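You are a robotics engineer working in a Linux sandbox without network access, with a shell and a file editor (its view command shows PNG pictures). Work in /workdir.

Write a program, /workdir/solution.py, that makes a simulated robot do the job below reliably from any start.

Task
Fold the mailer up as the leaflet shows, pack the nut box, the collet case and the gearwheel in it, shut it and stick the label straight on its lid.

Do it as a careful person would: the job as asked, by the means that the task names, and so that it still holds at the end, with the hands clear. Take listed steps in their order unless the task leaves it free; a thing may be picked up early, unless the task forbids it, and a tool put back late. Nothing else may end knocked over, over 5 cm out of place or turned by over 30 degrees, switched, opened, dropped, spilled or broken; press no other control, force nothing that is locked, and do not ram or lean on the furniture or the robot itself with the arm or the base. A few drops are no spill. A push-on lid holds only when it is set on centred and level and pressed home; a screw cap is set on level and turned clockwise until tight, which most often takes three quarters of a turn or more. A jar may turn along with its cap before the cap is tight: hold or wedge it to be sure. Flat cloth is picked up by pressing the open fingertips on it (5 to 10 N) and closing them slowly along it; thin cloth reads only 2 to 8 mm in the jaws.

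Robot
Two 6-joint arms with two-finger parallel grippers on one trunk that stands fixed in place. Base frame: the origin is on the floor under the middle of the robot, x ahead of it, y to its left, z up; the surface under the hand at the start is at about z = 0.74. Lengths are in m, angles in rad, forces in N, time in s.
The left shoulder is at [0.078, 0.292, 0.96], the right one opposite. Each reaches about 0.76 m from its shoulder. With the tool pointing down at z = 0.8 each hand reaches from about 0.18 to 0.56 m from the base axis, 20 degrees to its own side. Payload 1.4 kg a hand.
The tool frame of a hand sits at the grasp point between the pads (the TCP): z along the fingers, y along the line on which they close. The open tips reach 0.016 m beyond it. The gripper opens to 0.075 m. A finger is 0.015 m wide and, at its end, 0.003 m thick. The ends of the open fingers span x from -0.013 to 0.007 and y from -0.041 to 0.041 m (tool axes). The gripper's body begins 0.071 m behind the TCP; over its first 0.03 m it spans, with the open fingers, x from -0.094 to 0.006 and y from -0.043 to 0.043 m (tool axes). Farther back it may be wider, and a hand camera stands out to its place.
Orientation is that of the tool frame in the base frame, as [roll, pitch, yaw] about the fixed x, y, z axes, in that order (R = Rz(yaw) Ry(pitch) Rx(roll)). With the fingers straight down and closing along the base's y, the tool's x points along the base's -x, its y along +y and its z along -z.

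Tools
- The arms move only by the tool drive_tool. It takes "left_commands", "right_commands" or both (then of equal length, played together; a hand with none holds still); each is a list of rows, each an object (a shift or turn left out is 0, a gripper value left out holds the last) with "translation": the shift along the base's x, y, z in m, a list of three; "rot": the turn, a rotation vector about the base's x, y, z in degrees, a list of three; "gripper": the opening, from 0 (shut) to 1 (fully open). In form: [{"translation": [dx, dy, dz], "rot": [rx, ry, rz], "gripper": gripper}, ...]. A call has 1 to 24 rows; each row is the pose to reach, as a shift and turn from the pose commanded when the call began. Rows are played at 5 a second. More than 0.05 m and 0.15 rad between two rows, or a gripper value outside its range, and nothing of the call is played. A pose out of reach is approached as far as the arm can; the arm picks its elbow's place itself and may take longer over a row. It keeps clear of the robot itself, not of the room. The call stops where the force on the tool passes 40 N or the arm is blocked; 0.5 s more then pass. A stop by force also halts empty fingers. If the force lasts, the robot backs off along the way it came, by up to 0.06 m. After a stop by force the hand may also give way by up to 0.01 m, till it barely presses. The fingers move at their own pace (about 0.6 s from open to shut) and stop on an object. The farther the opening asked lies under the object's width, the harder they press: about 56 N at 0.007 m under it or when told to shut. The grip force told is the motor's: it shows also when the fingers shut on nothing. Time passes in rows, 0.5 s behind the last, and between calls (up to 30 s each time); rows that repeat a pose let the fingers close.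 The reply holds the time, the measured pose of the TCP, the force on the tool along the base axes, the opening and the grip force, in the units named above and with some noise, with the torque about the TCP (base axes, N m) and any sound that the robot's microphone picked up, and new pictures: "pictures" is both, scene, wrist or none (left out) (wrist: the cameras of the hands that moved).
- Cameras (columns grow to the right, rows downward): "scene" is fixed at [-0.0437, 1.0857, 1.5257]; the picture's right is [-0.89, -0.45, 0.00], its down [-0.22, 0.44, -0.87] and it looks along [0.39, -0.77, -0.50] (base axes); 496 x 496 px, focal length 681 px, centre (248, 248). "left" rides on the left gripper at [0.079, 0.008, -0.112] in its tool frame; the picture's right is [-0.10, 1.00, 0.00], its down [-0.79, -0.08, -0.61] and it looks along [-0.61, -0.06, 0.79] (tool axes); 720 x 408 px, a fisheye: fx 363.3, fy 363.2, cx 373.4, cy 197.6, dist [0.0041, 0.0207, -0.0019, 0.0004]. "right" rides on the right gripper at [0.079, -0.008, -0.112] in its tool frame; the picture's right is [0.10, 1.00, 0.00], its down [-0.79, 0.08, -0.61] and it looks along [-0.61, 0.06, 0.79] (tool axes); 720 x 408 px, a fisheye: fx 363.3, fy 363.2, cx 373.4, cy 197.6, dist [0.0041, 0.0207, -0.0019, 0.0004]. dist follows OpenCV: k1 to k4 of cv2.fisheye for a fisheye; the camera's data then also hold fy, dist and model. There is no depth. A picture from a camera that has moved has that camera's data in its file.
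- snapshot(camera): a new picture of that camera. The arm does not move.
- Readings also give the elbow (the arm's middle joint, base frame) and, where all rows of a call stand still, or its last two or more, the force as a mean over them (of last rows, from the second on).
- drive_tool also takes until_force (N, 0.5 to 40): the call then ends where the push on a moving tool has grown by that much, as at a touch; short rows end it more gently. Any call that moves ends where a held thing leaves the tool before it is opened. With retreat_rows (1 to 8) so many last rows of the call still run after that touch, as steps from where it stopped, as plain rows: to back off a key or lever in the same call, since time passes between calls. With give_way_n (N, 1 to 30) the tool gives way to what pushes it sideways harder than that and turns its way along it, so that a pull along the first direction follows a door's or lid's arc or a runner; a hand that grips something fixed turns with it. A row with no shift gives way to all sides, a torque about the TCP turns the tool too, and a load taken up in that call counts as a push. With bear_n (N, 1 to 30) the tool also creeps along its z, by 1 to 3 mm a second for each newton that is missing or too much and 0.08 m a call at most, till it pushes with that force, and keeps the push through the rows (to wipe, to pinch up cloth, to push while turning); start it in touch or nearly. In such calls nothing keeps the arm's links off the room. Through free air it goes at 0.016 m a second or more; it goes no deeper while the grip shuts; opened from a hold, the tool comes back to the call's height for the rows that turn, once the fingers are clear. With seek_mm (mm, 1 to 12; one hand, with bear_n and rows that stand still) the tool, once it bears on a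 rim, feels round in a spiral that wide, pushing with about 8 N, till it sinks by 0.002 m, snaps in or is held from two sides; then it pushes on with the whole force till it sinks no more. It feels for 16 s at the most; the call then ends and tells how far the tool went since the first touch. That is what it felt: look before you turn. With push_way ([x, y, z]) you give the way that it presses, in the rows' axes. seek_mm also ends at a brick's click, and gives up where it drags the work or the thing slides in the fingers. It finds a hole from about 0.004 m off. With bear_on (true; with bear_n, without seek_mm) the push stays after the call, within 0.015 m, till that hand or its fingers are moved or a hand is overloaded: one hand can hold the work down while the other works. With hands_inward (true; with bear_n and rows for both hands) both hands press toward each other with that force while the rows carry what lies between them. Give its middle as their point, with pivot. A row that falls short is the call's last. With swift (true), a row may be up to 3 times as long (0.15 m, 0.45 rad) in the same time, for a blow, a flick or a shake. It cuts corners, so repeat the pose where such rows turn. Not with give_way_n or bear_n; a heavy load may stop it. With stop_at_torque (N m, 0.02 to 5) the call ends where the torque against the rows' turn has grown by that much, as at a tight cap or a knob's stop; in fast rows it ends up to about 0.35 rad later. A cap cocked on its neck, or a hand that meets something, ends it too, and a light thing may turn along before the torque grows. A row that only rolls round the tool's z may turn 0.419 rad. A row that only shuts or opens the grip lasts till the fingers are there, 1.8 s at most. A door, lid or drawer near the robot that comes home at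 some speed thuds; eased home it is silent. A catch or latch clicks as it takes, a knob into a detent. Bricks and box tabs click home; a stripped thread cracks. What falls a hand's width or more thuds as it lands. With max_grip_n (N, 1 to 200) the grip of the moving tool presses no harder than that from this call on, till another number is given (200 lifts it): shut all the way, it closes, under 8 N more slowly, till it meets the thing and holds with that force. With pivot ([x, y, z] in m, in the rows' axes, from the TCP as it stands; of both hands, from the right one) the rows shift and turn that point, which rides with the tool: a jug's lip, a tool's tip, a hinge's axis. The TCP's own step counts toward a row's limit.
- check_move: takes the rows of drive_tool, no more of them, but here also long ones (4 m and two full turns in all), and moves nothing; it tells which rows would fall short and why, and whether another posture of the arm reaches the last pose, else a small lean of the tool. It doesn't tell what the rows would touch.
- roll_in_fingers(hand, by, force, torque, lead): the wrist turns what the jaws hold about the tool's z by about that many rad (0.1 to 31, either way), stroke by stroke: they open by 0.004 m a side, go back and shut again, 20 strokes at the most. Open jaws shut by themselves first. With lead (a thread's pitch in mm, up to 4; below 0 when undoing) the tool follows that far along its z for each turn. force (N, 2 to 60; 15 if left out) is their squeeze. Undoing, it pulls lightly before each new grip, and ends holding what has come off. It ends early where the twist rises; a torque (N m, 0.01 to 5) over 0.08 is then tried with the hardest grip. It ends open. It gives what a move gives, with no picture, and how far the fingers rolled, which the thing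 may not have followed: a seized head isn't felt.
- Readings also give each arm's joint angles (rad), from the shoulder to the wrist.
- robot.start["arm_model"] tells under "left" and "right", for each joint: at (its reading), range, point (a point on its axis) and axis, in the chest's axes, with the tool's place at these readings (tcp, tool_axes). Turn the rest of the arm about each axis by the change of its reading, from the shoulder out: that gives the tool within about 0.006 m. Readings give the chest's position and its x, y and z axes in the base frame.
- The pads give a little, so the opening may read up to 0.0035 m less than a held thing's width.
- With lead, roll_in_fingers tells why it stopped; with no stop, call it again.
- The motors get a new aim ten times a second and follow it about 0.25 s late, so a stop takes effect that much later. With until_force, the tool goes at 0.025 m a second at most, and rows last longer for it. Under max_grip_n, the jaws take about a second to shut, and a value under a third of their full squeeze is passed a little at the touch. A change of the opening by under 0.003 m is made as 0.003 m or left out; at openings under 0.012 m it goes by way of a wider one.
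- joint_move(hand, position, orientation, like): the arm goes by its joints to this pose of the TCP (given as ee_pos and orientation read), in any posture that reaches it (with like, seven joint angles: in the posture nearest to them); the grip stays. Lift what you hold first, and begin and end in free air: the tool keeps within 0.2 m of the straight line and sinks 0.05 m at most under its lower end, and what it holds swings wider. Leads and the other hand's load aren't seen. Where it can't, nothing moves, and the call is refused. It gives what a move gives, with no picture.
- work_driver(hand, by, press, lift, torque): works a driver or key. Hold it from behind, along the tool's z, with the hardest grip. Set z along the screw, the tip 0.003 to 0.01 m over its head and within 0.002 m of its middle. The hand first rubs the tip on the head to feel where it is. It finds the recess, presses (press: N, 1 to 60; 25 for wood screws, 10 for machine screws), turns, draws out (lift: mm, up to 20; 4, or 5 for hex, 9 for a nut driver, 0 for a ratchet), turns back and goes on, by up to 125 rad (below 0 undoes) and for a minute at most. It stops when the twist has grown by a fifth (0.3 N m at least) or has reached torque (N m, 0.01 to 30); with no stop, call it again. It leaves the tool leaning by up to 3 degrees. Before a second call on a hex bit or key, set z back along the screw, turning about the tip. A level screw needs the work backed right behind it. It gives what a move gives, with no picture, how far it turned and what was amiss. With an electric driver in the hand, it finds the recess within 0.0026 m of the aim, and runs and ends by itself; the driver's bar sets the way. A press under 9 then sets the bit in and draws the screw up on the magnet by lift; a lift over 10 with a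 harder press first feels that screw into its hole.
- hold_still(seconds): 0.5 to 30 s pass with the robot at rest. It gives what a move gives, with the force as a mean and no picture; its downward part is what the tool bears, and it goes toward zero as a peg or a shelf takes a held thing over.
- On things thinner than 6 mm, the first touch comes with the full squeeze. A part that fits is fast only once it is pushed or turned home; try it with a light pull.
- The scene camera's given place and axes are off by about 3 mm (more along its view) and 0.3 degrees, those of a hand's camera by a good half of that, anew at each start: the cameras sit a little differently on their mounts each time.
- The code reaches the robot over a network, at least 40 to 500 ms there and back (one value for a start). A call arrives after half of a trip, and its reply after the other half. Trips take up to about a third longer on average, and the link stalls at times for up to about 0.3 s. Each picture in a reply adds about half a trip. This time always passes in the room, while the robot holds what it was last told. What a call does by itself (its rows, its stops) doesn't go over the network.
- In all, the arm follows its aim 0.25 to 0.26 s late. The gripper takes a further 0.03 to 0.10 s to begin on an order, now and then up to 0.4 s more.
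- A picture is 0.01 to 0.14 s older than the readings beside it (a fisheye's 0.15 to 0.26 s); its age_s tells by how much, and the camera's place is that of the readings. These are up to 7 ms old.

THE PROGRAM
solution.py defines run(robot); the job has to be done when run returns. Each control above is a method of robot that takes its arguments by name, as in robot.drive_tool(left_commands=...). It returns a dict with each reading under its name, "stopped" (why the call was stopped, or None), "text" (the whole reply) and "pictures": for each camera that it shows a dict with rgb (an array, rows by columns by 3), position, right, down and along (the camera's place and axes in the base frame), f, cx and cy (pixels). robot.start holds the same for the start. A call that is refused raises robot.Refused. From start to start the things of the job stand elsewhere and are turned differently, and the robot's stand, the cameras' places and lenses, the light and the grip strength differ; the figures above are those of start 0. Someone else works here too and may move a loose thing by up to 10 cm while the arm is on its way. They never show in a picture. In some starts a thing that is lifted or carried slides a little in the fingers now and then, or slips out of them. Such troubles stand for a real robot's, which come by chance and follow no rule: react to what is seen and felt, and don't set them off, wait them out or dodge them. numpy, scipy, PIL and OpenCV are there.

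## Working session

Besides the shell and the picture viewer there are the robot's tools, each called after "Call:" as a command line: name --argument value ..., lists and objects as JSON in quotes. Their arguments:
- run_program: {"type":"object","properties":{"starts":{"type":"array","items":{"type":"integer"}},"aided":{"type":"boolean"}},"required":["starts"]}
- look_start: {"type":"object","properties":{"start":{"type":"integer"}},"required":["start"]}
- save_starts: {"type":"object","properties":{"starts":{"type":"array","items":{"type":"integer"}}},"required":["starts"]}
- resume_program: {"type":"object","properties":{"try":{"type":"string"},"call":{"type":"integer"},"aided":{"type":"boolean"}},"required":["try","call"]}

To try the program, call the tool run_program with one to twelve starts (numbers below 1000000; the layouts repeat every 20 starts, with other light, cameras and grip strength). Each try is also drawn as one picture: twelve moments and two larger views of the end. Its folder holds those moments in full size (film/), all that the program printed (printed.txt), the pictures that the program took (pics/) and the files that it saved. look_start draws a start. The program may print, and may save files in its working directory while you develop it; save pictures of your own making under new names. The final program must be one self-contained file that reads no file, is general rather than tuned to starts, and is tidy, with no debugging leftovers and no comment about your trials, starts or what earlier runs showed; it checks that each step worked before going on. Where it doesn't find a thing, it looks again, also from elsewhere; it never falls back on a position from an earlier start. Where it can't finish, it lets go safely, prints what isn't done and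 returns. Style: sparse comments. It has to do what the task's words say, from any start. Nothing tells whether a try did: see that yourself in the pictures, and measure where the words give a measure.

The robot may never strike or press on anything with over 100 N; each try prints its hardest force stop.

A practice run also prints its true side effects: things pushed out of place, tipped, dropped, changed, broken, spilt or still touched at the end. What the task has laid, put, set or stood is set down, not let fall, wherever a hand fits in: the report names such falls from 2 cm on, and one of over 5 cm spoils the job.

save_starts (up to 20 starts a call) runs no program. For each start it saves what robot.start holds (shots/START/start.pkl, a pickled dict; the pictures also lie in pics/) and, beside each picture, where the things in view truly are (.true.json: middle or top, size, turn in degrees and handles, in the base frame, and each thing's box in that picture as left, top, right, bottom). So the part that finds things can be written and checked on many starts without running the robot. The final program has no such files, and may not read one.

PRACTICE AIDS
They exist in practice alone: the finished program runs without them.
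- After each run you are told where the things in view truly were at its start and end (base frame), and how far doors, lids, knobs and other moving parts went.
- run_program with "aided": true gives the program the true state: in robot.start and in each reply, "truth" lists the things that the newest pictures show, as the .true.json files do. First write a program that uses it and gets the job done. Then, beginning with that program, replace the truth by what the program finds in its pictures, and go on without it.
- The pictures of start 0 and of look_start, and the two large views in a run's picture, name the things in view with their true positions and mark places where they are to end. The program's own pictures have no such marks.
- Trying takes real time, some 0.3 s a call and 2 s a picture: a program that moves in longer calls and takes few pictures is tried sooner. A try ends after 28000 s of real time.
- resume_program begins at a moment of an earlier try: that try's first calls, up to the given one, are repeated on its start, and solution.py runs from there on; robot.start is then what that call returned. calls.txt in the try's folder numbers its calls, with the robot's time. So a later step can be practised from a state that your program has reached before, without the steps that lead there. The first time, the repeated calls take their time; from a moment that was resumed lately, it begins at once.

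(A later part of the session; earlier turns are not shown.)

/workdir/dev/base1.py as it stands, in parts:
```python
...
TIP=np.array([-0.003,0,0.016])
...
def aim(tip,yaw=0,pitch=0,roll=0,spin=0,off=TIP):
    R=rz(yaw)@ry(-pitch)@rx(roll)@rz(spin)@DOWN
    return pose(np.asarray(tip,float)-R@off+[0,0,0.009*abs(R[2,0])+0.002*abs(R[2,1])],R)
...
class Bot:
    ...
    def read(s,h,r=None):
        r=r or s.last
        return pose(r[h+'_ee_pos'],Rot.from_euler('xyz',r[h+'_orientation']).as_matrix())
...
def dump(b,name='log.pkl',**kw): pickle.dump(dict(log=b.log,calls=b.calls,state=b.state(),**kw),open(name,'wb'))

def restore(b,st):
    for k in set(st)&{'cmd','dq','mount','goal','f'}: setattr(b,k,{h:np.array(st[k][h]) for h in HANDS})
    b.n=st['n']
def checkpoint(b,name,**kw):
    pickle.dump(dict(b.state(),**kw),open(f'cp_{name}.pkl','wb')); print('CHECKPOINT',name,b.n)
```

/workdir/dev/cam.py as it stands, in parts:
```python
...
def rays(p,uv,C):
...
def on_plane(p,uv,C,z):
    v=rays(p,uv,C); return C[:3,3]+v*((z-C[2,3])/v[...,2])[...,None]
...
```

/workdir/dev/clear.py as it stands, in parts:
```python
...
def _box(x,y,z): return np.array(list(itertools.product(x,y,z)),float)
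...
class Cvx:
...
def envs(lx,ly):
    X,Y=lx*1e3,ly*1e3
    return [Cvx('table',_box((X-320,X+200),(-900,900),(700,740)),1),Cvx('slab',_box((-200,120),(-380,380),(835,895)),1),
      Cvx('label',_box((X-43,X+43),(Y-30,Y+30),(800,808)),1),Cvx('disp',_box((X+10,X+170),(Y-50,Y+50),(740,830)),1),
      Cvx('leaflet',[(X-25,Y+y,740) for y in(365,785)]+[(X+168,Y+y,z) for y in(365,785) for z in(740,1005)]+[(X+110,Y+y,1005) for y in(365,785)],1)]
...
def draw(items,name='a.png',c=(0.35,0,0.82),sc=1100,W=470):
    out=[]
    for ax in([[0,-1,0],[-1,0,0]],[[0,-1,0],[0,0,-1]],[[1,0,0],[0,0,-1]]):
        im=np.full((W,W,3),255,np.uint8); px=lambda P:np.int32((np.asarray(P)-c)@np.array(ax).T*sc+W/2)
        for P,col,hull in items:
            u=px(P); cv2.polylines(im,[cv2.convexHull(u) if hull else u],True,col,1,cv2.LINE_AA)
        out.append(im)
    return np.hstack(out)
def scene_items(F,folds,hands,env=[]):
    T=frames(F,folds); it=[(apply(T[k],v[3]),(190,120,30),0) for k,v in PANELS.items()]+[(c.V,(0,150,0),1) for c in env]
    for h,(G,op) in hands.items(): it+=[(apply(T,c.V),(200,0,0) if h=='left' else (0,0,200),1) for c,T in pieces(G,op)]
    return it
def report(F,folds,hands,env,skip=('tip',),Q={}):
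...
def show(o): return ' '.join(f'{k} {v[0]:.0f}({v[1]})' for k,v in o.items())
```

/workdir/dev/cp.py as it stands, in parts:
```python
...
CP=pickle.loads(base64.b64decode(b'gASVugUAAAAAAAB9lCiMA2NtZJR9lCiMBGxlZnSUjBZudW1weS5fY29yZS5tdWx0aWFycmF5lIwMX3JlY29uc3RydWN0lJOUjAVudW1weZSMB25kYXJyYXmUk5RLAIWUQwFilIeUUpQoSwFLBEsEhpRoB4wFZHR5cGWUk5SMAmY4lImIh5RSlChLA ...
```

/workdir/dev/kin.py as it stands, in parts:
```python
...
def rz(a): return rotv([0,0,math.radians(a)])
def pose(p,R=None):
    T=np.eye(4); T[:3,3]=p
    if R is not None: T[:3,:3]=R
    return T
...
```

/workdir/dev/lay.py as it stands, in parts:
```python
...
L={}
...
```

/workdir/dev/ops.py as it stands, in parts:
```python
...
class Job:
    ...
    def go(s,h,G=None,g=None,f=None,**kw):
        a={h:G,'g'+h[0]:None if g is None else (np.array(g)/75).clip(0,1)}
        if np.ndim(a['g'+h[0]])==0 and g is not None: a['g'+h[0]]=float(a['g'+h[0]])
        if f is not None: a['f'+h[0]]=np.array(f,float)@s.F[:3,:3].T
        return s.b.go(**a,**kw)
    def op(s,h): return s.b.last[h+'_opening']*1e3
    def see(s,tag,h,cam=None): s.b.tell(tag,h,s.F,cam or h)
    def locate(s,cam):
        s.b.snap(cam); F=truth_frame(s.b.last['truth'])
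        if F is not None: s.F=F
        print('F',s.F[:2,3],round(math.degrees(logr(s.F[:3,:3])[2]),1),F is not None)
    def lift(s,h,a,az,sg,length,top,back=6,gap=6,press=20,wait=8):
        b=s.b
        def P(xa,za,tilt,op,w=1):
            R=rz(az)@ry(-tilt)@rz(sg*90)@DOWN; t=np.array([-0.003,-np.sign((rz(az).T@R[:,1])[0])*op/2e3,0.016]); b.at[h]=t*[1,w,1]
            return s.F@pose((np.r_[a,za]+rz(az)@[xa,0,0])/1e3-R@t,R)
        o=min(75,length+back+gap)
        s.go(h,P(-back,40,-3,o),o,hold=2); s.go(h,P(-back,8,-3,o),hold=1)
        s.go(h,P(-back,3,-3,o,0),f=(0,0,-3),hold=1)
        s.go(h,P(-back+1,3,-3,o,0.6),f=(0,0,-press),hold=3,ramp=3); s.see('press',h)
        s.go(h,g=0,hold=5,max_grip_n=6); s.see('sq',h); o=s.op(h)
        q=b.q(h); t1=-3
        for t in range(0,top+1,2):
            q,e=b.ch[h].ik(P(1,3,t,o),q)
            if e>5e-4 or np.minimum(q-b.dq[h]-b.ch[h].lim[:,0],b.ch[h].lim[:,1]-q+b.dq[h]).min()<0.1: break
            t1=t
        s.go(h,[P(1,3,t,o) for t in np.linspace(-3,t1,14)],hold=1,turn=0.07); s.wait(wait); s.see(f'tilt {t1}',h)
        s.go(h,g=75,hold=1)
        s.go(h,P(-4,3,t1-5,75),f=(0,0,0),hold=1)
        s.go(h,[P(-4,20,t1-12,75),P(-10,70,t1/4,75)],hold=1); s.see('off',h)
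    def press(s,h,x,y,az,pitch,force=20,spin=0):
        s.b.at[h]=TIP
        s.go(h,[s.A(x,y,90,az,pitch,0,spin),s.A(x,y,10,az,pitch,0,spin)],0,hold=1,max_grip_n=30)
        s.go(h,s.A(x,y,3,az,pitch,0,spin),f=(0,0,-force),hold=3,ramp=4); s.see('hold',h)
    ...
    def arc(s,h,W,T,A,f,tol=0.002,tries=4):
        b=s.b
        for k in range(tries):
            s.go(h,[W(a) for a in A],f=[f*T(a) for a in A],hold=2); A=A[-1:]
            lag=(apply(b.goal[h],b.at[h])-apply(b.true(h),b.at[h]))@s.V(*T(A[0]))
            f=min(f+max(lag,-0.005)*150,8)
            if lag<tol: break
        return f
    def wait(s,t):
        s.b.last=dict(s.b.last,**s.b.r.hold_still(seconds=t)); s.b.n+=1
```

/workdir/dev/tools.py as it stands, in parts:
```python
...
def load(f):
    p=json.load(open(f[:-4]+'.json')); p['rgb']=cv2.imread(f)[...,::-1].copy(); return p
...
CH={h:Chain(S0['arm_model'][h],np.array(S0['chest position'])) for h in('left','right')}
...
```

```bash
cd /workdir; cat dev/m.py; python3 dev/m.py v/disp.png 2 1 runs/031_start9/pics/019_right.png runs/031_start9/pics/020_right.png runs/031_start9/pics/022_right.png runs/031_start9/pics/023_right.png; cat dev/flat.py dev/clear.py dev/tools.py dev/lay.py
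```

```text
import sys,cv2,numpy as np
# m.py out cols scale files...
out,cols,sc=sys.argv[1],int(sys.argv[2]),float(sys.argv[3])
ims=[]
for f in sys.argv[4:]:
    im=cv2.imread(f)
    if im is None: continue
    im=cv2.resize(im,None,fx=sc,fy=sc,interpolation=cv2.INTER_CUBIC if sc>1 else cv2.INTER_AREA)
    cv2.putText(im,f.split('/')[-1][:-4],(4,14),0,0.5,(0,255,255),1); ims.append(im)
H=max(i.shape[0] for i in ims);W=max(i.shape[1] for i in ims)
rows=(len(ims)+cols-1)//cols
o=np.zeros((rows*H,cols*W,3),np.uint8)
for k,i in enumerate(ims): o[k//cols*H:k//cols*H+i.shape[0],k%cols*W:k%cols*W+i.shape[1]]=i
cv2.imwrite(out,o)
HALF=np.array([(-116.5,10),(-116.5,80),(-114.5,80),(-112,105),(-99,128),(-57,128),(-53,128),(-53,148.3),(-49,148.3),(-46.5,218.1),(46.5,218.1),(49,148.3),(53,148.3),(53,128),(57,128),(99,128),(112,105),(114.5,80),(118.5,76),(121,83),(128,97),(141,113),(157,125),(165,128),(190,128),(209,72.5),(215.5,72.5),(215.5,68),(258,68),(266,65),(272,59),(275,50),(275,0)])*1e-3
def outline(step=0.005):
    P=[];N=[]
    for sg in(1,-1):
        for a,b in zip(HALF[:-1],HALF[1:]):
            L=np.linalg.norm(b-a)
            if L<0.011: continue
            t=(b-a)/L; n=np.array([-t[1],t[0]])
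            for u in np.linspace(0.003,L-0.003,max(2,int(L/step))):
                P.append((a+t*u)*[1,sg]); N.append(n*[1,sg])
    return np.array(P),np.array(N)
def cardness(rgb):
    f=cv2.GaussianBlur(rgb.astype(np.float32),(0,0),0.7)
    return (f[...,0]-f[...,1])/(f.sum(-1)+30), f.sum(-1)/3
def fit_flat(p,C,F,it=(40,25,15,10,6,4,3,3)):
    P,N=outline(); P3=np.c_[P,np.full(len(P),0.0005)]@F[:3,:3].T+F[:3,3]; N3=np.c_[N,0*N[:,0]]@F[:3,:3].T
    f=cv2.GaussianBlur(p['rgb'].astype(np.float32),(0,0),0.7); H,W=f.shape[:2]
    card=f[...,0]-f[...,1]; br=f.sum(-1)/3
    C=C.copy()
    for w in it:
        uv=project(p,P3,C); T3=np.cross([0,0,1],N3); t=project(p,P3+1e-3*T3,C)-uv; n=np.c_[t[:,1],-t[:,0]]; n/=np.linalg.norm(n,axis=1)[:,None]
        n*=np.sign(((project(p,P3+1e-3*N3,C)-uv)*n).sum(1))[:,None]
        s=np.arange(-w-3,w+3.1,0.5); Q=(uv[:,None]+s[None,:,None]*n[:,None]).astype(np.float32)
        v=cv2.remap(card,Q[...,0],Q[...,1],cv2.INTER_LINEAR); b=cv2.remap(br,Q[...,0],Q[...,1],cv2.INTER_LINEAR)
        g=v[:,:-4]-v[:,4:]; ss=s[2:-2]
        k=np.clip(g[:,4:-4].argmax(1)+4,5,len(ss)-6); i=np.arange(len(k))
        wg=np.maximum(np.stack([g[i,k+j] for j in range(-4,5)],1)-0.4*g[i,k][:,None],0)+1e-9
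        d=ss[k]+0.5*(wg*np.arange(-4,5)).sum(1)/wg.sum(1)
        ok=(g[i,k]>15)&(v[i,k+6]<-15)&(v[i,k-2]>5)&(uv[:,0]>4)&(uv[:,0]<W-5)&(uv[:,1]>4)&(uv[:,1]<H-5)
        tg=uv+d[:,None]*n
        for _ in range(3):
            u0=project(p,P3,C); r=((tg-u0)*n).sum(1); Jm=[]
            for j in range(6):
                e=np.zeros(6); e[j]=1e-5
                Jm.append(((project(p,P3,C@pose(e[:3],rotv(e[3:])))-u0)*n).sum(1)/1e-5)
            Jm=np.array(Jm).T; wt=ok/(1+(r/(0.25*w))**2)
            Hs=Jm.T@(Jm*wt[:,None])
            e=np.linalg.solve(Hs+np.diag([1e4*w]*3+[1e3*w]*3),Jm.T@(wt*r)); C=C@pose(e[:3],rotv(e[3:]))
    return C,r,ok,uv,Hs
from scipy.spatial import ConvexHull
import itertools
def _box(x,y,z): return np.array(list(itertools.product(x,y,z)),float)
def _cyl(c,r,z): return np.array([(c+r*math.cos(a),r*math.sin(a),k) for a in np.arange(8)*math.pi/4+math.pi/8 for k in z])
class Cvx:
    def __init__(s,name,V,step=0.007):
        s.name=name; s.V=np.array(V)/1e3; H=ConvexHull(s.V); s.E=np.unique(np.round(H.equations,6),axis=0); P=[]
        for t in H.simplices:
            a,b,c=s.V[t]; n=int(max(np.linalg.norm(a-b),np.linalg.norm(a-c),np.linalg.norm(b-c))/step)+1
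            P+=[a+(b-a)*i/n+(c-a)*j/n for i in range(n+1) for j in range(n+1-i)]
        P=np.array(P); s.P=P[np.unique(np.round(P/step*1.5),axis=0,return_index=True)[1]]; s.P=np.r_[s.P,s.V]
    def d(s,P): return (P@s.E[:,:3].T+s.E[:,3]).max(1)
def _fing(sg):
    sec=lambda z,x,t:[(a,sg*b,z) for a in(x,4) for b in(0,t)]
    return [Cvx('tip',sec(16,-9,3)+sec(0,-22,6),0.004),Cvx('fing',sec(0,-22,6)+sec(-20,-42,10),0.005),Cvx('fing2',sec(-20,-42,10)+sec(-44,-75,17)),Cvx('root',_box((-97,5),(0,sg*29),(-62,-44)))]
FING={sg:_fing(sg) for sg in(1,-1)}
BODY=[Cvx('rail',_box((-94,8),(-44,44),(-84,-58))),Cvx('motor',np.r_[_cyl(-44,33,(-84,-175)),_box((-94,-75),(-15,15),(-84,-108))],0.01),Cvx('stalk',_box((-15,80),(-12,12),(-135,-118)),0.01),Cvx('cam',_box((66,100),(-22,22),(-136,-102))),Cvx('wrist',_box((-84,-4),(-45,45),(-275,-175)),0.015)]
def pieces(T,op): return [(c,T@pose([0,sg*op/2,0])) for sg in(1,-1) for c in FING[sg]]+[(c,T) for c in BODY]
def cloud(pc): return np.concatenate([apply(T,c.P) for c,T in pc])
def dist(pc,P,skip=()):
    best=(9,None,0)
    for c,T in pc:
        if c.name in skip: continue
        d=c.d(apply(inv(T),P)); i=d.argmin()
        if d[i]<best[0]: best=(d[i],c.name,i)
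    return best
def _grid(poly):
    g=np.array(list(itertools.product(np.arange(-0.3,0.3,0.006),repeat=2)),np.float32); pl=poly[:,:2].astype(np.float32)
    lo,hi=pl.min(0),pl.max(0); g=g[((g>=lo)&(g<=hi)).all(1)]
    g=[p for p in g if cv2.pointPolygonTest(pl,(float(p[0]),float(p[1])),False)>0]
    for a,b in zip(pl,np.roll(pl,1,0)): g+=list(np.linspace(a,b,int(np.linalg.norm(a-b)/0.004)+2))
    return np.c_[np.array(g),np.full(len(g),0.0015)]
GRID={k:_grid(v[3]) for k,v in PANELS.items()}
def envs(lx,ly):
    X,Y=lx*1e3,ly*1e3
    return [Cvx('table',_box((X-320,X+200),(-900,900),(700,740)),1),Cvx('slab',_box((-200,120),(-380,380),(835,895)),1),
      Cvx('label',_box((X-43,X+43),(Y-30,Y+30),(800,808)),1),Cvx('disp',_box((X+10,X+170),(Y-50,Y+50),(740,830)),1),
      Cvx('leaflet',[(X-25,Y+y,740) for y in(365,785)]+[(X+168,Y+y,z) for y in(365,785) for z in(740,1005)]+[(X+110,Y+y,1005) for y in(365,785)],1)]
def margin(ch,T,q):
    q,e=ch.ik(T,q,80)
    m=np.minimum(q-ch.lim[:,0],ch.lim[:,1]-q)*[1,1,1,1,1,1]; m[2]=min(m[2],2.85-q[2])
    return (m.min() if e<5e-4 else -e*10),int(m.argmin()),q
def draw(items,name='a.png',c=(0.35,0,0.82),sc=1100,W=470):
    out=[]
    for ax in([[0,-1,0],[-1,0,0]],[[0,-1,0],[0,0,-1]],[[1,0,0],[0,0,-1]]):
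        im=np.full((W,W,3),255,np.uint8); px=lambda P:np.int32((np.asarray(P)-c)@np.array(ax).T*sc+W/2)
        for P,col,hull in items:
            u=px(P); cv2.polylines(im,[cv2.convexHull(u) if hull else u],True,col,1,cv2.LINE_AA)
        out.append(im)
    return np.hstack(out)
def scene_items(F,folds,hands,env=[]):
    T=frames(F,folds); it=[(apply(T[k],v[3]),(190,120,30),0) for k,v in PANELS.items()]+[(c.V,(0,150,0),1) for c in env]
    for h,(G,op) in hands.items(): it+=[(apply(T,c.V),(200,0,0) if h=='left' else (0,0,200),1) for c,T in pieces(G,op)]
    return it
def report(F,folds,hands,env,skip=('tip',),Q={}):
    T=frames(F,folds); names=np.concatenate([[k]*len(g) for k,g in GRID.items()]); B=np.concatenate([apply(T[k],g) for k,g in GRID.items()])
    pc={h:pieces(*v) for h,v in hands.items()}; o={}
    for h in pc:
        d,n,i=dist(pc[h],B,skip); o[h[0]+'box']=(d*1e3-1.5,f'{n}-{names[i]}')
        P=cloud([c for c in pc[h] if c[0].name not in('tip','fing')]); d,n,i=dist([(c,np.eye(4)) for c in env],P); o[h[0]+'env']=(d*1e3,n)
        m,j,q=margin(CH[h],hands[h][0],Q.get(h,CH[h].q0)); o[h[0]+'ik']=(math.degrees(m),f'j{j+1}')
    if len(pc)==2:
        d,n,i=dist(pc['left'],cloud(pc['right'])); o['hh']=(d*1e3,n)
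    return o
def show(o): return ' '.join(f'{k} {v[0]:.0f}({v[1]})' for k,v in o.items())
import json,pickle,glob,sys
exec(open('/workdir/dev/kin.py').read()); exec(open('/workdir/dev/cam.py').read())
np.set_printoptions(suppress=True,precision=4,linewidth=200)
def load(f):
    p=json.load(open(f[:-4]+'.json')); p['rgb']=cv2.imread(f)[...,::-1].copy(); return p
def save(n,im): cv2.imwrite('/workdir/v/'+n,np.ascontiguousarray(im[...,::-1]))
S0=pickle.load(open('/workdir/shots/0/start.pkl','rb'))
CH={h:Chain(S0['arm_model'][h],np.array(S0['chest position'])) for h in('left','right')}
exec(open('/workdir/dev/box.py').read()); exec(open('/workdir/dev/clear.py').read())
TIP=np.array([-0.003,0,0.016])
def aim(tip,yaw=0,pitch=0,roll=0,spin=0,off=TIP):
    R=rz(yaw)@ry(-pitch)@rx(roll)@rz(spin)@DOWN
    return pose(np.asarray(tip,float)-R@off+[0,0,0.009*abs(R[2,0])+0.002*abs(R[2,1])],R)
exec(open('/workdir/dev/tools.py').read())
exec(open('/workdir/dev/flat.py').read())
L={}
for s in range(20):
    d={}
    for f in glob.glob(f'/workdir/shots/{s}/pics/*.true.json'):
        j=json.load(open(f)); j=j if isinstance(j,list) else j.get('things',j)
        for t in j: d[t['name']]=t
    L[s]=d
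if __name__=='__main__':
    print(L[9]['leaflet'],L[0]['label'],L[0]['gearwheel'])
    out=np.full((4*330,5*330,3),255,np.uint8)
    for s,d in L.items():
        im=out[s//5*330:s//5*330+330,s%5*330:s%5*330+330]
        px=lambda P:np.int32(np.c_[165-(np.array(P)[:,1]-0.05)*300,300-np.array(P)[:,0]*330])
        def box(t,c):
            R=rz(t['yaw'])[:2,:2]; z=t['size']; P=np.array([[1,1],[1,-1],[-1,-1],[-1,1]])*np.array(z[:2])/2@R.T+t['centre'][:2]; cv2.polylines(im,[px(P)],True,c,1)
        for k,c in(('nut box',(0,0,255)),('collet case',(255,0,0)),('gearwheel',(150,150,0)),('label',(0,0,0)),('leaflet',(0,150,0))):
            if k in d: box(d[k],c)
        if 'mailer' in d:
            m=d['mailer']; P=np.r_[HALF,HALF[::-1]*[1,-1]]@rz(m['yaw']+90)[:2,:2].T+m['centre'][:2]; cv2.polylines(im,[px(P)],True,(160,100,30),1)
        if 'label' in d:
            for x in(-0.32,0.13): cv2.polylines(im,[px([[d['label']['centre'][0]+x,0.6],[d['label']['centre'][0]+x,-0.5]])],False,(120,120,120),1)
        for y in(0.3,-0.3): cv2.circle(im,px([[0.06,y]])[0],4,(0,0,0),-1)
        cv2.circle(im,px([[0.35,0]])[0],2,(255,0,255),-1)
        cv2.putText(im,str(s),(4,14),0,0.5,(0,0,0),1)
        print(s,*[f"{k[:6]} {np.round(d[k]['centre'][:2],2)} {d[k]['yaw']:.0f}" if k in d else '-' for k in('mailer','label','leaflet')])
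    save('a.png',out)
```

View /workdir/v/disp.png

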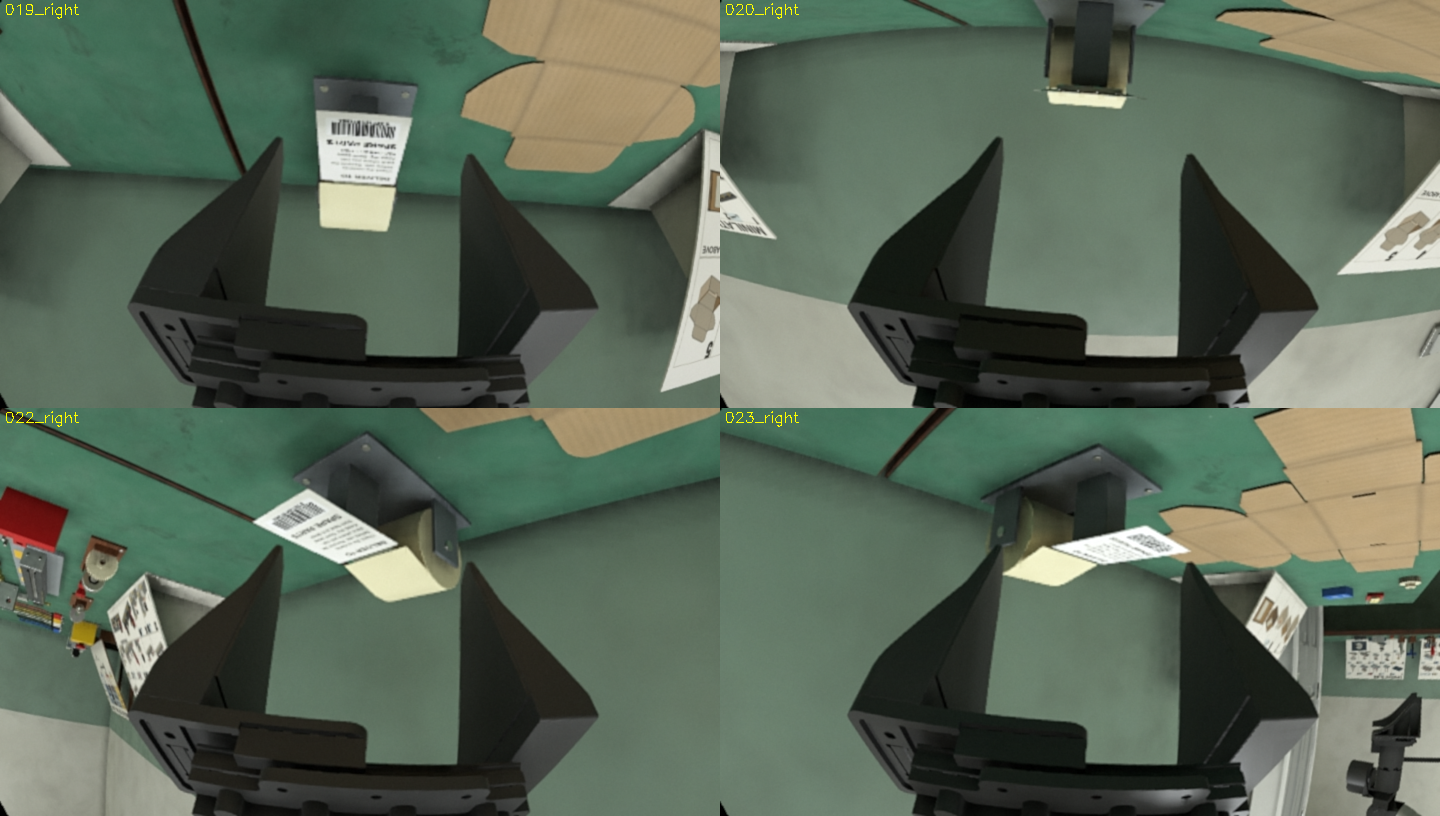

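View /workdir/start0/pics/000_scene.png

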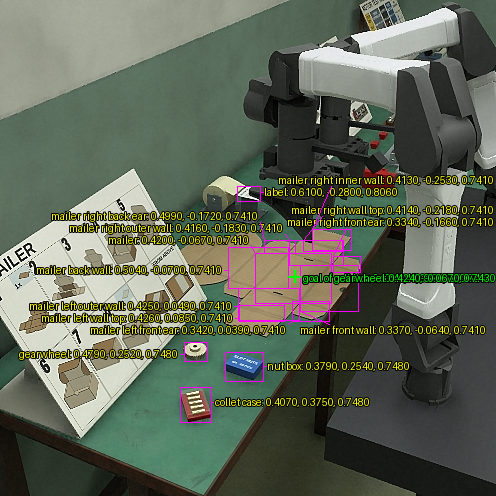

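```bash
cd /workdir/dev; python3 - <<'E'
__name__='x'
exec(open('lay.py').read())
for s,d in L.items():
    print(s,*[f"{k[:4]} {np.round(d[k]['centre'][:2],2)} {d[k]['yaw']+(90 if k=='mailer' else 0):.0f}" if k in d else '-' for k in('mailer','label','nut box','collet case','gearwheel')])
for h in CH: print(h,np.degrees(CH[h].lim).round().tolist()); 
print(CH['right'].pt, CH['right'].ax)
E
cat e6.py | head -60; cat e7.py | head -40
```

```text
0 mail [ 0.42 -0.07] -2 labe [ 0.61 -0.28] -90 nut  [0.38 0.25] 179 coll [0.41 0.38] -47 gear [0.48 0.25] -157
1 mail [ 0.35 -0.12] -8 labe [ 0.51 -0.33] -90 nut  [0.37 0.2 ] -23 coll [0.32 0.36] 49 gear [0.28 0.15] -135
2 mail [ 0.3 -0.2] 30 labe [ 0.46 -0.38] -90 nut  [0.29 0.19] -130 coll [0.29 0.31] -179 gear [0.26 0.1 ] 174
3 mail [ 0.41 -0.06] 2 labe [ 0.51 -0.28] -90 nut  [0.43 0.22] 173 coll [0.34 0.32] -30 gear [0.33 0.4 ] -42
4 mail [ 0.38 -0.14] -4 labe [ 0.51 -0.33] -90 nut  [0.4 0.2] -26 coll [0.36 0.39] -111 gear [0.28 0.05] -99
5 mail [0.34 0.04] 2 labe [ 0.46 -0.18] -90 nut  [0.22 0.33] 170 coll [0.33 0.47] 109 gear [0.37 0.39] 47
6 mail [ 0.45 -0.02] -9 labe [ 0.61 -0.28] -90 nut  [0.47 0.34] 110 coll [0.38 0.2 ] -77 gear [0.39 0.28] 157
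7 mail [ 0.36 -0.04] 3 labe [ 0.46 -0.23] -90 nut  [0.33 0.28] -58 coll [0.34 0.47] -45 gear [0.24 0.19] -93
8 mail [ 0.38 -0.14] 9 labe [ 0.51 -0.33] -90 nut  [0.44 0.17] -107 coll [0.34 0.38] -127 gear [0.31 0.2 ] -37
9 mail [ 0.38 -0.09] 6 labe [ 0.56 -0.28] -90 nut  [0.45 0.28] 22 coll [0.37 0.38] -94 gear [0.3  0.22] -131
10 mail [0.28 0.02] -26 labe [ 0.46 -0.23] -90 nut  [0.24 0.48] -72 coll [0.28 0.28] -121 gear [0.38 0.38] 174
11 mail [ 0.41 -0.1 ] -7 labe [ 0.56 -0.33] -90 nut  [0.32 0.19] -30 coll [0.42 0.36] 88 gear [0.32 0.09] -29
12 mail [0.33 0.02] -20 labe [ 0.51 -0.18] -90 nut  [0.42 0.48] 154 coll [0.3  0.32] -47 gear [0.41 0.38] -169
13 mail [ 0.37 -0.18] 17 labe [ 0.56 -0.38] -90 nut  [0.38 0.23] -13 coll [0.45 0.14] 104 gear [0.43 0.31] -2
14 mail [ 0.4  -0.09] -18 labe [ 0.61 -0.28] -90 nut  [0.39 0.2 ] 142 coll [0.44 0.29] 78 gear [0.4 0.4] 139
15 mail [ 0.33 -0.13] 9 labe [ 0.51 -0.33] -90 nut  [0.33 0.13] 179 coll [0.26 0.18] 99 gear [0.35 0.33] 159
16 mail [ 0.44 -0.06] -21 labe [ 0.61 -0.28] -90 nut  [0.47 0.28] -126 coll [0.41 0.16] 119 gear [0.43 0.39] 144
17 mail [ 0.29 -0.08] 0 labe [ 0.46 -0.33] -90 nut  [0.36 0.32] -62 coll [0.21 0.14] -105 gear [0.31 0.18] -172
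18 mail [ 0.31 -0.13] 20 labe [ 0.51 -0.33] -90 nut  [0.37 0.21] -102 coll [0.43 0.28] -81 gear [0.29 0.26] -105
19 mail [ 0.41 -0.12] -3 labe [ 0.56 -0.33] -90 nut  [0.47 0.23] -7 coll [0.37 0.19] -90 gear [0.33 0.33] 47
left [[-148.0, 173.0], [-88.0, 118.0], [2.0, 175.0], [-88.0, 88.0], [2.0, 178.0], [-118.0, 118.0]]
right [[-148.0, 173.0], [-88.0, 118.0], [2.0, 175.0], [-88.0, 88.0], [2.0, 178.0], [-118.0, 118.0]]
[[ 0.06   -0.3001  0.9192]
 [ 0.0767 -0.2891  0.9601]
 [ 0.1517 -0.2395  1.2083]
 [ 0.3622 -0.1005  1.2051]
 [ 0.3951 -0.0787  1.1311]
 [ 0.3621 -0.1003  1.0958]] [[ 0.      0.      1.    ]
 [-0.5512  0.8344  0.    ]
 [-0.5512  0.8344  0.    ]
 [-0.5512  0.8344  0.    ]
 [-0.8344 -0.5512 -0.0001]
 [-0.0028  0.0044 -1.    ]]
def run(robot):
    b=Bot(robot); restore(b,CP); j=Job(b,CP['F']); h='right'
    for G in(aim([0.47,-0.28,0.86],0,25),aim([0.47,-0.28,0.82],0,70),aim([0.52,-0.20,0.86],-45,35),aim([0.5,-0.38,0.84],45,45)):
        b.go(right=G,hold=2,pictures='wrist')
    b.go(right=aim([0.35,-0.25,0.9],0,0))
    def P(h,y,z,x=0):
        sg=SIDE[h]; R=rx(sg*6)@DOWN; return j.P(h,(x,sg*y,z),R,np.array([-3,-sg*39,16]))
    b.go(left=[P('left',70,50),P('left',70,6)],right=[P('right',70,50),P('right',70,6)],gl=1,gr=1,hold=1)
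    b.go(left=P('left',70,3),right=P('right',70,3),fl=(0,0,-4),fr=(0,0,-4),hold=2); j.see('on','left'); j.see('on','right')
    b.go(left=P('left',77,3),right=P('right',77,3),fl=j.V(0,3,-4),fr=j.V(0,-3,-4),hold=3,ramp=3); j.see('slide','left'); j.see('slide','right')
    b.go(left=P('left',77,0),right=P('right',77,0),fl=j.V(0,5,-3),fr=j.V(0,-5,-3),hold=3,ramp=3); j.see('slide','left'); j.see('slide','right')
    j.F=pose([0.345,-0.06,0.74])
    b.go(left=P('left',77,0),right=P('right',77,0),step=0.008,hold=3); j.see('moved','left'); j.see('moved','right')
    b.go(left=P('left',77,0),right=P('right',77,0),fl=(0,0,0),fr=(0,0,0),hold=2); b.go(left=P('left',77,50),right=P('right',77,50),hold=2); j.see('up','left')
    dump(b)
def run(robot):
    b=Bot(robot); h='right'
    def ok(G,show=False):
        A=b.cmd[h]; r=robot.check_move(right_commands=[{'translation':(G[:3,3]-A[:3,3]).tolist(),'rot':np.degrees(logr(G[:3,:3]@A[:3,:3].T)).tolist()}])
        if show: print(r)
        return 'body' not in r['text'], r['text']
    b.go(right=aim([0.33,-0.15,0.80],90),hold=1)
    ok(aim([0.18,-0.15,0.80],90),True); ok(aim([0.3,-0.15,0.80],90),True)
    for yaw,pitch,tilt in[(90,0,0),(90,0,10),(90,0,20),(90,30,0),(0,0,0),(45,0,0)]:
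        o=f'{yaw} {pitch} {tilt}:'
        for y,z in[(0,0.745),(-0.13,0.745),(-0.25,0.745),(-0.13,0.8),(-0.13,0.9)]:
            lo,hi=0.12,0.32; why=''
            for _ in range(6):
                m=(lo+hi)/2; G=aim([m,y,z],yaw,pitch); G=pose([m,y,z],ry(tilt))@pose([-m,-y,-z])@G; t=ok(G)[1]
                if 'short' in t or 'body' in t: lo=m; why='b' if 'body' in t else 'j'
                else: hi=m
            o+=f' {hi:.3f}{why}'
        print(o)
```

```bash
cd /workdir/dev; cat > an7.py <<'E'
__name__='x'
exec(open('lay.py').read())
F=pose([0.38,-0.086,0.74],rz(6)); env=envs(0.56,-0.28)
def A(x,y,z,*a,**k): return F@aim(np.array([x,y,z])/1e3,*a,**k)
ims=[]
for name,HL in(('base pitch45',A(-15,55,3,-90,45)),('base az-70',A(-15,55,3,-70,45)),('base spun',A(-25,60,3,-90,45,0,90)),('inner',A(-20,175,3,-45,20))):
  print(name)
  for a,r,el in[(27,72,28),(50,70,28),(70,68,30),(90,62,30),(110,55,35),(134,55,35)]:
    t=math.radians(a); x=51.5+r*math.cos(t)+6*math.sin(t); z=1.5+r*math.sin(t)-6*math.cos(t)
    HR=A(x,-65,z,90,90-el,0,-90)
    o=report(F,{'front':80,'back':a},{'left':(HL,0),'right':(HR,0)},env); print(' ',a,show(o))
    if name=='base pitch45' and a in(27,134): ims.append(draw(scene_items(F,{'front':80,'back':a},{'left':(HL,0),'right':(HR,0)},env[2:4]),c=(0.38,-0.086,0.85),W=420))
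cv2.imwrite('../v/a.png',np.vstack(ims))
E
python3 an7.py
```

```text
base pitch45
  27 lbox 1(rail-front earL) lenv 20(table) lik 43(j3) rbox -8(root-wingR) renv -18(disp) rik 22(j4) hh 109(root)
  50 lbox 1(rail-front earL) lenv 20(table) lik 43(j3) rbox -10(root-wingR) renv -9(disp) rik 25(j4) hh 104(root)
  70 lbox 1(rail-front earL) lenv 20(table) lik 43(j3) rbox -14(rail-wingR) renv 1(disp) rik 28(j5) hh 96(root)
  90 lbox 1(rail-front earL) lenv 20(table) lik 43(j3) rbox -7(rail-wingR) renv 8(label) rik 28(j5) hh 96(root)
  110 lbox -15(motor-wingL) lenv 20(table) lik 43(j3) rbox 0(fing-back earR) renv 8(label) rik 33(j5) hh 93(root)
  134 lbox -14(rail-wingL) lenv 20(table) lik 43(j3) rbox 2(fing-back earR) renv 11(label) rik 33(j5) hh 97(root)
base az-70
  27 lbox -7(rail-front earL) lenv 20(table) lik 36(j3) rbox -8(root-wingR) renv -18(disp) rik 22(j4) hh 132(root)
  50 lbox -7(rail-front earL) lenv 20(table) lik 36(j3) rbox -10(root-wingR) renv -9(disp) rik 25(j4) hh 122(root)
  70 lbox -7(rail-front earL) lenv 20(table) lik 36(j3) rbox -14(rail-wingR) renv 1(disp) rik 28(j5) hh 110(root)
  90 lbox -7(rail-front earL) lenv 20(table) lik 36(j3) rbox -7(rail-wingR) renv 8(label) rik 28(j5) hh 105(root)
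  110 lbox -14(rail-wingL) lenv 20(table) lik 36(j3) rbox 0(fing-back earR) renv 8(label) rik 33(j5) hh 98(root)
  134 lbox -14(rail-lid) lenv 20(table) lik 36(j3) rbox 2(fing-back earR) renv 11(label) rik 33(j5) hh 95(root)
base spun
  27 lbox 8(fing-base) lenv 23(table) lik 45(j3) rbox -8(root-wingR) renv -18(disp) rik 22(j4) hh 127(root)
  50 lbox 2(root-back earL) lenv 23(table) lik 45(j3) rbox -10(root-wingR) renv -9(disp) rik 25(j4) hh 111(root)
  70 lbox -6(root-back earL) lenv 23(table) lik 45(j3) rbox -14(rail-wingR) renv 1(disp) rik 28(j5) hh 103(root)
  90 lbox -13(rail-wingL) lenv 23(table) lik 45(j3) rbox -7(rail-wingR) renv 8(label) rik 28(j5) hh 103(root)
  110 lbox -13(rail-wingL) lenv 23(table) lik 45(j3) rbox 0(fing-back earR) renv 8(label) rik 33(j5) hh 108(root)
  134 lbox -14(rail-wingL) lenv 23(table) lik 45(j3) rbox 2(fing-back earR) renv 11(label) rik 33(j5) hh 115(root)
inner
  27 lbox 12(fing-innerL) lenv 38(table) lik 37(j3) rbox -8(root-wingR) renv -18(disp) rik 22(j4) hh 161(root)
  50 lbox 12(fing-innerL) lenv 38(table) lik 37(j3) rbox -10(root-wingR) renv -9(disp) rik 25(j4) hh 157(root)
  70 lbox 12(fing-innerL) lenv 38(table) lik 37(j3) rbox -14(rail-wingR) renv 1(disp) rik 28(j5) hh 148(root)
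  90 lbox 12(fing-innerL) lenv 38(table) lik 37(j3) rbox -7(rail-wingR) renv 8(label) rik 28(j5) hh 132(root)
  110 lbox -7(root-wingL) lenv 38(table) lik 37(j3) rbox 0(fing-back earR) renv 8(label) rik 33(j5) hh 117(root)
  134 lbox -0(rail-wingL) lenv 38(table) lik 37(j3) rbox 2(fing-back earR) renv 11(label) rik 33(j5) hh 103(rail)
```

```bash
cd /workdir/dev; python3 - <<'E'
exec(open('tools.py').read())
d=pickle.load(open('../runs/031_start9/log.pkl','rb'))
P=[l['pics']['right'] for l in d['log'][:4]]
def tri(obs):
    A=np.zeros((3,3));B=np.zeros(3)
    for i,uv in obs:
        p=P[i]; v=rays(p,uv,p['C']); M=np.eye(3)-np.outer(v,v); A+=M;B+=M@p['C'][:3,3]
    return np.linalg.solve(A,B)
for i,uv in[(0,(314,75)),(0,(419,86)),(2,(368,25)),(2,(293,65)),(2,(470,116)),(3,(378,38)),(3,(442,82)),(3,(260,89))]:
    print(i,on_plane(P[i],uv,P[i]['C'],0.743))
for i,uv in[(0,(317,110)),(0,(412,117)),(0,(319,182)),(0,(396,185)),(0,(320,228)),(0,(388,232))]:
    print(i,on_plane(P[i],uv,P[i]['C'],0.806))
print(tri([(0,(317,110)),(2,(254,113)),(3,(427,117))]),tri([(0,(412,117)),(2,(306,81)),(3,(471,143))]))
print(tri([(0,(320,228)),(2,(388,194)),(3,(285,167))]),tri([(0,(388,232)),(2,(453,180)),(3,(340,179))]))
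E
```

```text
0 [ 0.5481 -0.3264  0.743 ]
0 [ 0.5507 -0.2423  0.743 ]
2 [ 0.5499 -0.2397  0.743 ]
2 [ 0.5458 -0.3177  0.743 ]
2 [ 0.7028 -0.2405  0.743 ]
3 [ 0.549  -0.3302  0.743 ]
3 [ 0.5479 -0.248   0.743 ]
3 [ 0.6987 -0.3326  0.743 ]
0 [ 0.5168 -0.3142  0.806 ]
0 [ 0.5161 -0.2553  0.806 ]
0 [ 0.6086 -0.317   0.806 ]
0 [ 0.6038 -0.2533  0.806 ]
0 [ 0.7114 -0.3213  0.806 ]
0 [ 0.7088 -0.2474  0.806 ]
[ 0.5186 -0.314   0.8031] [ 0.5177 -0.2547  0.8036]
[ 0.6673 -0.3142  0.8216] [ 0.6686 -0.247   0.8201]
```

```bash
cd /workdir/dev; python3 - <<'E'
s=open('clear.py').read()
s=s.replace("Cvx('disp',_box((X+10,X+170),(Y-50,Y+50),(740,830)),1),","Cvx('post',_box((X+5,X+50),(Y-32,Y+32),(740,806)),1),Cvx('disp',np.r_[_box((X+65,X+148),(Y-42,Y+42),(740,800)),_box((X+85,X+125),(Y-35,Y+35),(740,822))],1),")
open('clear.py','w').write(s)
s=open('ops.py').read()
s=s.replace("""        s.go(h,P(-back+1,3,-3,o,0.6),f=(0,0,-press),hold=3,ramp=3); s.see('press',h)
        s.go(h,g=0,hold=5,max_grip_n=6); s.see('sq',h); o=s.op(h)""","""        o1=length-2
        s.go(h,P(-1,3,-3,o1,0.6),o1,f=rz(az)@[2,0,-6],hold=3,ramp=3,max_grip_n=6); s.see('near',h)
        s.go(h,P(-1,3,-3,o1,0.6),f=(0,0,-press),hold=3,ramp=3); s.see('press',h)
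        s.go(h,g=0,hold=5,max_grip_n=6); s.see('sq',h); o=s.op(h)""")
open('ops.py','w').write(s)
E
cat > e8.py <<'E'
def run(robot):
    b=Bot(robot); restore(b,CP); j=Job(b,CP['F']); h='right'
    j.go('left',j.A(0,230,170,-20,0),hold=1)
    j.go(h,j.A(40,-110,120,90),hold=1); j.locate(h)
    j.lift(h,(53.7,-97),0,1,60,57)
    j.go(h,j.A(0,-190,110,90,40,0,-90),0,hold=2); j.locate(h); j.see('rest',h)
    j.press('left',-15,55,-90,45)
    checkpoint(b,'c',F=j.F)
    def W(a,r=None,y=-63,gap=6):
        t=math.radians(a); r=r or np.interp(a,[30,90,110],[72,62,55]); b.at[h]=TIP
        return j.A(51.5+r*math.cos(t)+gap*math.sin(t),y,r*math.sin(t)-gap*math.cos(t),90,57,0,-90)
    T=lambda a:np.array([-math.sin(math.radians(a)),0,math.cos(math.radians(a))])
    j.go(h,[j.A(120,-160,40,90,57,0,-90),j.A(120,-140,18,90,57,0,-90)],hold=1); j.see('pre',h)
    j.go(h,j.A(120,-63,16,90,57,0,-90),f=(0,1.5,0),hold=2); j.see('in',h)
    for A in([30,40,50,60],[70,80,90],[100,110,120]):
        j.go(h,[W(a) for a in A],f=[2.5*T(a) for a in A],hold=2); j.see('a%d'%A[-1],h)
    f=j.arc(h,W,T,[126,133],2.5); j.see('end f=%.1f'%f,h); j.wait(8); j.see('held',h,'scene')
    j.go(h,[W(a) for a in(120,100,80,70)],f=(0,0,0),hold=2); j.see('back',h); j.see('L','left')
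    checkpoint(b,'d',F=j.F); dump(b)
E
./mk ../runs/028_start9/cp_b.pkl e8.py
```

```text
(no output)
```

Call:
resume_program --try "028_start9" --call 61 --aided true

```text
start 9: the program ran to its end; ended at 252 s after 43 calls; force stops 0; side effects: spares box is still touched; picture: runs/032_start9/film.png
truly, at the start (base frame, m): mailer middle [0.38, -0.086, 0.741], turned -84.0 degrees; nut box middle [0.446, 0.284, 0.748], turned 22.0 degrees; mailer inside top [0.384, -0.085, 0.743], turned -84.0 degrees; collet case middle [0.367, 0.377, 0.748], turned -94.0 degrees; gearwheel middle [0.304, 0.219, 0.748], turned -131.0 degrees; label middle [0.56, -0.28, 0.806], turned -90.0 degrees; mailer left inner wall middle [0.36, 0.1, 0.741], turned to -0.0 degrees (shut 90.0, open 0.0); mailer front wall middle [0.296, -0.095, 0.741], turned to 0.0 degrees (shut 90.0, open 0.0); mailer left wall top middle [0.364, 0.065, 0.741], turned to -0.0 degrees (shut 90.0, open 0.0); mailer left front ear middle [0.287, 0.007, 0.741], turned to -0.0 degrees (shut 90.0, open 0.0); mailer left outer wall middle [0.367, 0.03, 0.741], turned to -0.0 degrees (shut 90.0, open 0.0); mailer right front ear middle [0.308, -0.197, 0.741], turned to -0.0 degrees (shut 90.0, open 0.0); mailer left back ear middle [0.451, 0.025, 0.741], turned to 0.0 degrees (shut 90.0, open 0.0); mailer right outer wall middle [0.392, -0.201, 0.741], turned to -0.0 degrees (shut 90.0, open 0.0); mailer back wall middle [0.463, -0.077, 0.741], turned to -0.0 degrees (shut 90.0, open 0.0); leaflet middle [0.634, 0.293, 0.873], turned -91.0 degrees
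truly, at the end (base frame, m): mailer middle [0.378, -0.086, 0.741], turned -84.0 degrees; nut box middle [0.446, 0.284, 0.748], turned 22.0 degrees; mailer inside top [0.382, -0.086, 0.743], turned -84.0 degrees; collet case middle [0.367, 0.377, 0.748], turned -94.0 degrees; gearwheel middle [0.304, 0.219, 0.748], turned -131.0 degrees; label middle [0.56, -0.28, 0.806], turned -90.0 degrees; mailer left outer wall middle [0.366, 0.029, 0.742], turned to 0.0 degrees (shut 90.0, open 0.0); mailer left front ear middle [0.309, 0.01, 0.772], turned to -0.9 degrees (shut 90.0, open 0.0); mailer right back ear middle [0.47, -0.18, 0.742], turned to 0.0 degrees (shut 90.0, open 0.0); mailer left wall top middle [0.362, 0.065, 0.742], turned to -0.0 degrees (shut 90.0, open 0.0); mailer front wall middle [0.32, -0.092, 0.773], turned to 78.3 degrees (shut 90.0, open 0.0); mailer back wall middle [0.461, -0.078, 0.742], turned to 0.0 degrees (shut 90.0, open 0.0); mailer left back ear middle [0.449, 0.024, 0.742], turned to 0.0 degrees (shut 90.0, open 0.0); mailer right lid wing middle [0.552, -0.165, 0.742], turned to -0.0 degrees (shut 90.0, open 0.0); mailer left inner wall middle [0.359, 0.1, 0.742], turned to -0.0 degrees (shut 90.0, open 0.0); mailer right outer wall middle [0.389, -0.202, 0.741], turned to -0.0 degrees (shut 90.0, open 0.0)
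truly, parts that move: mailer left inner wall turns from 90 (shut) to 0 (open) degrees: -0 at the start, -0 to -0 on the way, -0 at the end; mailer front wall turns from 90 (shut) to 0 (open) degrees: 0 at the start, 0 to 134.8 on the way, 78.3 at the end; mailer left wall top turns from 90 (shut) to 0 (open) degrees: -0 at the start, -0 to -0 on the way, -0 at the end; mailer left front ear turns from 90 (shut) to 0 (open) degrees: -0 at the start, -1 to -0 on the way, -0.9 at the end; mailer left outer wall turns from 90 (shut) to 0 (open) degrees: -0 at the start, -0 to 0.1 on the way, 0 at the end; mailer right front ear turns from 90 (shut) to 0 (open) degrees: -0 at the start, -1 to -0 on the way, -0.9 at the end; mailer left back ear turns from 90 (shut) to 0 (open) degrees: 0 at the start, 0 to 0 on the way, 0 at the end; mailer right outer wall turns from 90 (shut) to 0 (open) degrees: -0 at the start, -0 to 0.2 on the way, -0 at the end
rfe -1 | fw 78
off n=81 tip [  79.3 -100.4   78.4] lag [0.7 3.3 0.1] F [0.1 0.3 0. ] op 75.0 g 0.0 rot [-0.2  0.3  0.1] | M [0.378, -0.086, 0.742] -84.0 0 | rfe -1 | fw 78
F [ 0.378 -0.086] 6.0 True
rest n=84 tip [   3.  -192.4  108.9] lag [-1.   2.3  1. ] F [ 0.3  0.7 -0.3] op 18.0 g 0.1 rot [ 0.  -0.3  0.5] | M [0.378, -0.086, 0.742] -84.0 0 | rfe -1 | lfe -1 | fw 78
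hold n=87 tip [-21.7  64.9  -0.4] lag [ 6.5 -9.5  3.1] F [  1.   -3.4 -23.4] op 0.0 g 8.5 rot [2.4 1.5 0.3] | M [0.378, -0.086, 0.741] -84.0 0 | lfe -1 | fw 78 | rfe -1
CHECKPOINT c 87
  unreachable right [ 0.5125 -0.2462  0.7904] 0.0124 [-0.1561  1.6898  0.0349  1.5359  0.626  -0.4533]
  unreachable right [ 0.5104 -0.2263  0.7684] 0.0196 [-0.1183  1.6013  0.2981  1.5359  0.613  -0.3918]
  unreachable right [ 0.5104 -0.2263  0.7684] 0.0196 [-0.1183  1.6013  0.2981  1.5359  0.613  -0.3918]
  TEXT 88 ['right hand out of reach, approached as far as the arm can: row 5 (row 5: joint 4 at its end (1 is at the shoulder); short by 0.017 m and 0.035 rad)']
pre n=89 tip [ 105.5 -167.6   48.9] lag [0. 0. 0.] F [0. 0. 0.] op 0.0 g 0.1 rot [0. 0. 0.] | M [0.378, -0.086, 0.741] -84.0 0 | lfe -1 | fw 78
in n=91 tip [119.5 -55.5  21.1] lag [ 0.4 -7.4 -5. ] F [ 0.1 -0.4 -0.2] op 0.0 g 0.1 rot [0.6 0.2 0.5] | M [0.378, -0.086, 0.741] -84.0 0 | lfe -1 | fw 78
a60 n=93 tip [ 79.8 -55.6  56.5] lag [ 9.9 -7.2 -1.9] F [-0.1 -1.9  0.9] op 0.0 g 0.0 rot [1.3 3.6 0.1] | M [0.378, -0.086, 0.741] -84.0 0 | lfe -1 | fw 78
a90 n=95 tip [ 44.5 -57.3  57.5] lag [12.3 -5.7  3.7] F [ 0.1 -2.   1.1] op 0.0 g 0.0 rot [-0.1  4.1  0.5] | M [0.378, -0.086, 0.741] -84.0 0 | lfe -1 | fw 78 | rfe -1
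a120 n=97 tip [ 16.4 -59.8  41.1] lag [12.  -3.2  8.6] F [ 0.7 -1.9  0.8] op 0.0 g 0.0 rot [-0.6  3.7  1.1] | M [0.378, -0.086, 0.741] -84.0 0 | lfe -1 | rfe -1 | fw 78
end f=1.8 n=99 tip [  5.4 -60.9  32.7] lag [12.2 -2.2 10.7] F [ 0.6 -2.2  1.1] op 0.0 g 0.0 rot [-1.1  3.3  1.1] | M [0.378, -0.086, 0.741] -84.0 0 | lfe -1 | rfe -1 | fw 78
held n=101 tip [  5.3 -61.   32.7] lag [12.3 -2.1 10.7] F [ 0.6 -2.1  1.1] op 0.0 g 0.1 rot [-1.1  3.3  1.1] | M [0.378, -0.086, 0.741] -84.0 0 | lfe -1 | rfe -1 | fw 78
back n=103 tip [ 78.7 -60.6  58.5] lag [ 0.7 -2.4  0.8] F [-0.1 -1.   0.5] op 0.0 g 0.0 rot [-0.   0.3  0.1] | M [0.378, -0.086, 0.741] -84.0 0 | lfe -1 | fw 78
L n=104 tip [-22.1  64.7  -0.6] lag [ 6.9 -9.3  3.3] F [  1.   -3.1 -23.2] op 0.0 g 7.5 rot [2.2 1.6 0.3] | M [0.378, -0.086, 0.741] -84.0 0 | lfe -1 | fw 78
CHECKPOINT d 104
```

```bash
cd /workdir; dev/pr | head -12 | cut -c1-200; ls runs/032_start9/pics
```

```text
/workdir/runs/032_start9/
F [0.38 -0.086] 6.0 True
near n=69 tip [85.9 -98. -1.8] lag [-4. 1.1 3.2] F [1.4 0.5 -4.4] op 57.8 g 2.0 | M [0.381, -0.087, 0.742] -83.0 0 | rfe -1 | fw 80
press n=71 tip [84.5 -97.3 -4.9] lag [-2.7 0.5 6.3] F [-0.4 1. -17.4] op 57.6 g 1.9 | M [0.381, -0.087, 0.742] -83.0 0 | rfe -1 | fw 80
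sq n=73 tip [86. -97. -4.2] lag [-4. 0.2 5.6] F [-0.5 1. -17.4] op 53.7 g 6.0 | M [0.381, -0.087, 0.742] -83.0 0 | bw 1 | rfe -1 | fw 80
tilt 56 n=77 tip [49.8 -101. -6.3] lag [18.6 4.1 28.4] F [-3.4 -0. -12. ] op 0.0 g 38.5 | M [0.381, -0.087, 0.742] -83.0 0 | rfe -1 | fw 78
off n=81 tip [79.3 -100.4 78.4] lag [0.7 3.3 0.1] F [0.1 0.3 0. ] op 75.0 g 0.0 | M [0.378, -0.086, 0.742] -84.0 0 | rfe -1 | fw 78
F [0.378 -0.086] 6.0 True
rest n=84 tip [3. -192.4 108.9] lag [-1. 2.3 1. ] F [0.3 0.7 -0.3] op 18.0 g 0.1 | M [0.378, -0.086, 0.742] -84.0 0 | rfe -1 | lfe -1 | fw 78
hold n=87 tip [-21.7 64.9 -0.4] lag [6.5 -9.5 3.1] F [1. -3.4 -23.4] op 0.0 g 8.5 | M [0.378, -0.086, 0.741] -84.0 0 | lfe -1 | fw 78 | rfe -1
CHECKPOINT c 87
 unreachable right [0.5125 -0.2462 0.7904] 0.0124 [-0.1561 1.6898 0.0349 1.5359 0.626 -0.4533]
080_left.json
080_left.png
083_right.json
083_right.png
089_right.json
089_right.png
091_right.json
091_right.png
093_right.json
093_right.png
098_right.json
098_right.png
103_right.json
103_right.png
105_right.json
105_right.png
106_right.json
106_right.png
110_left.json
110_left.png
112_right.json
112_right.png
114_right.json
114_right.png
116_right.json
116_right.png
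118_right.json
118_right.png
120_right.json
120_right.png
122_right.json
122_right.png
125_scene.json
125_scene.png
127_right.json
127_right.png
128_left.json
128_left.png
```

```bash
cd /workdir; python3 dev/m.py v/a.png 2 0.9 runs/032_start9/pics/{089,091,093,098}_right.png
```

```text
(no output)
```

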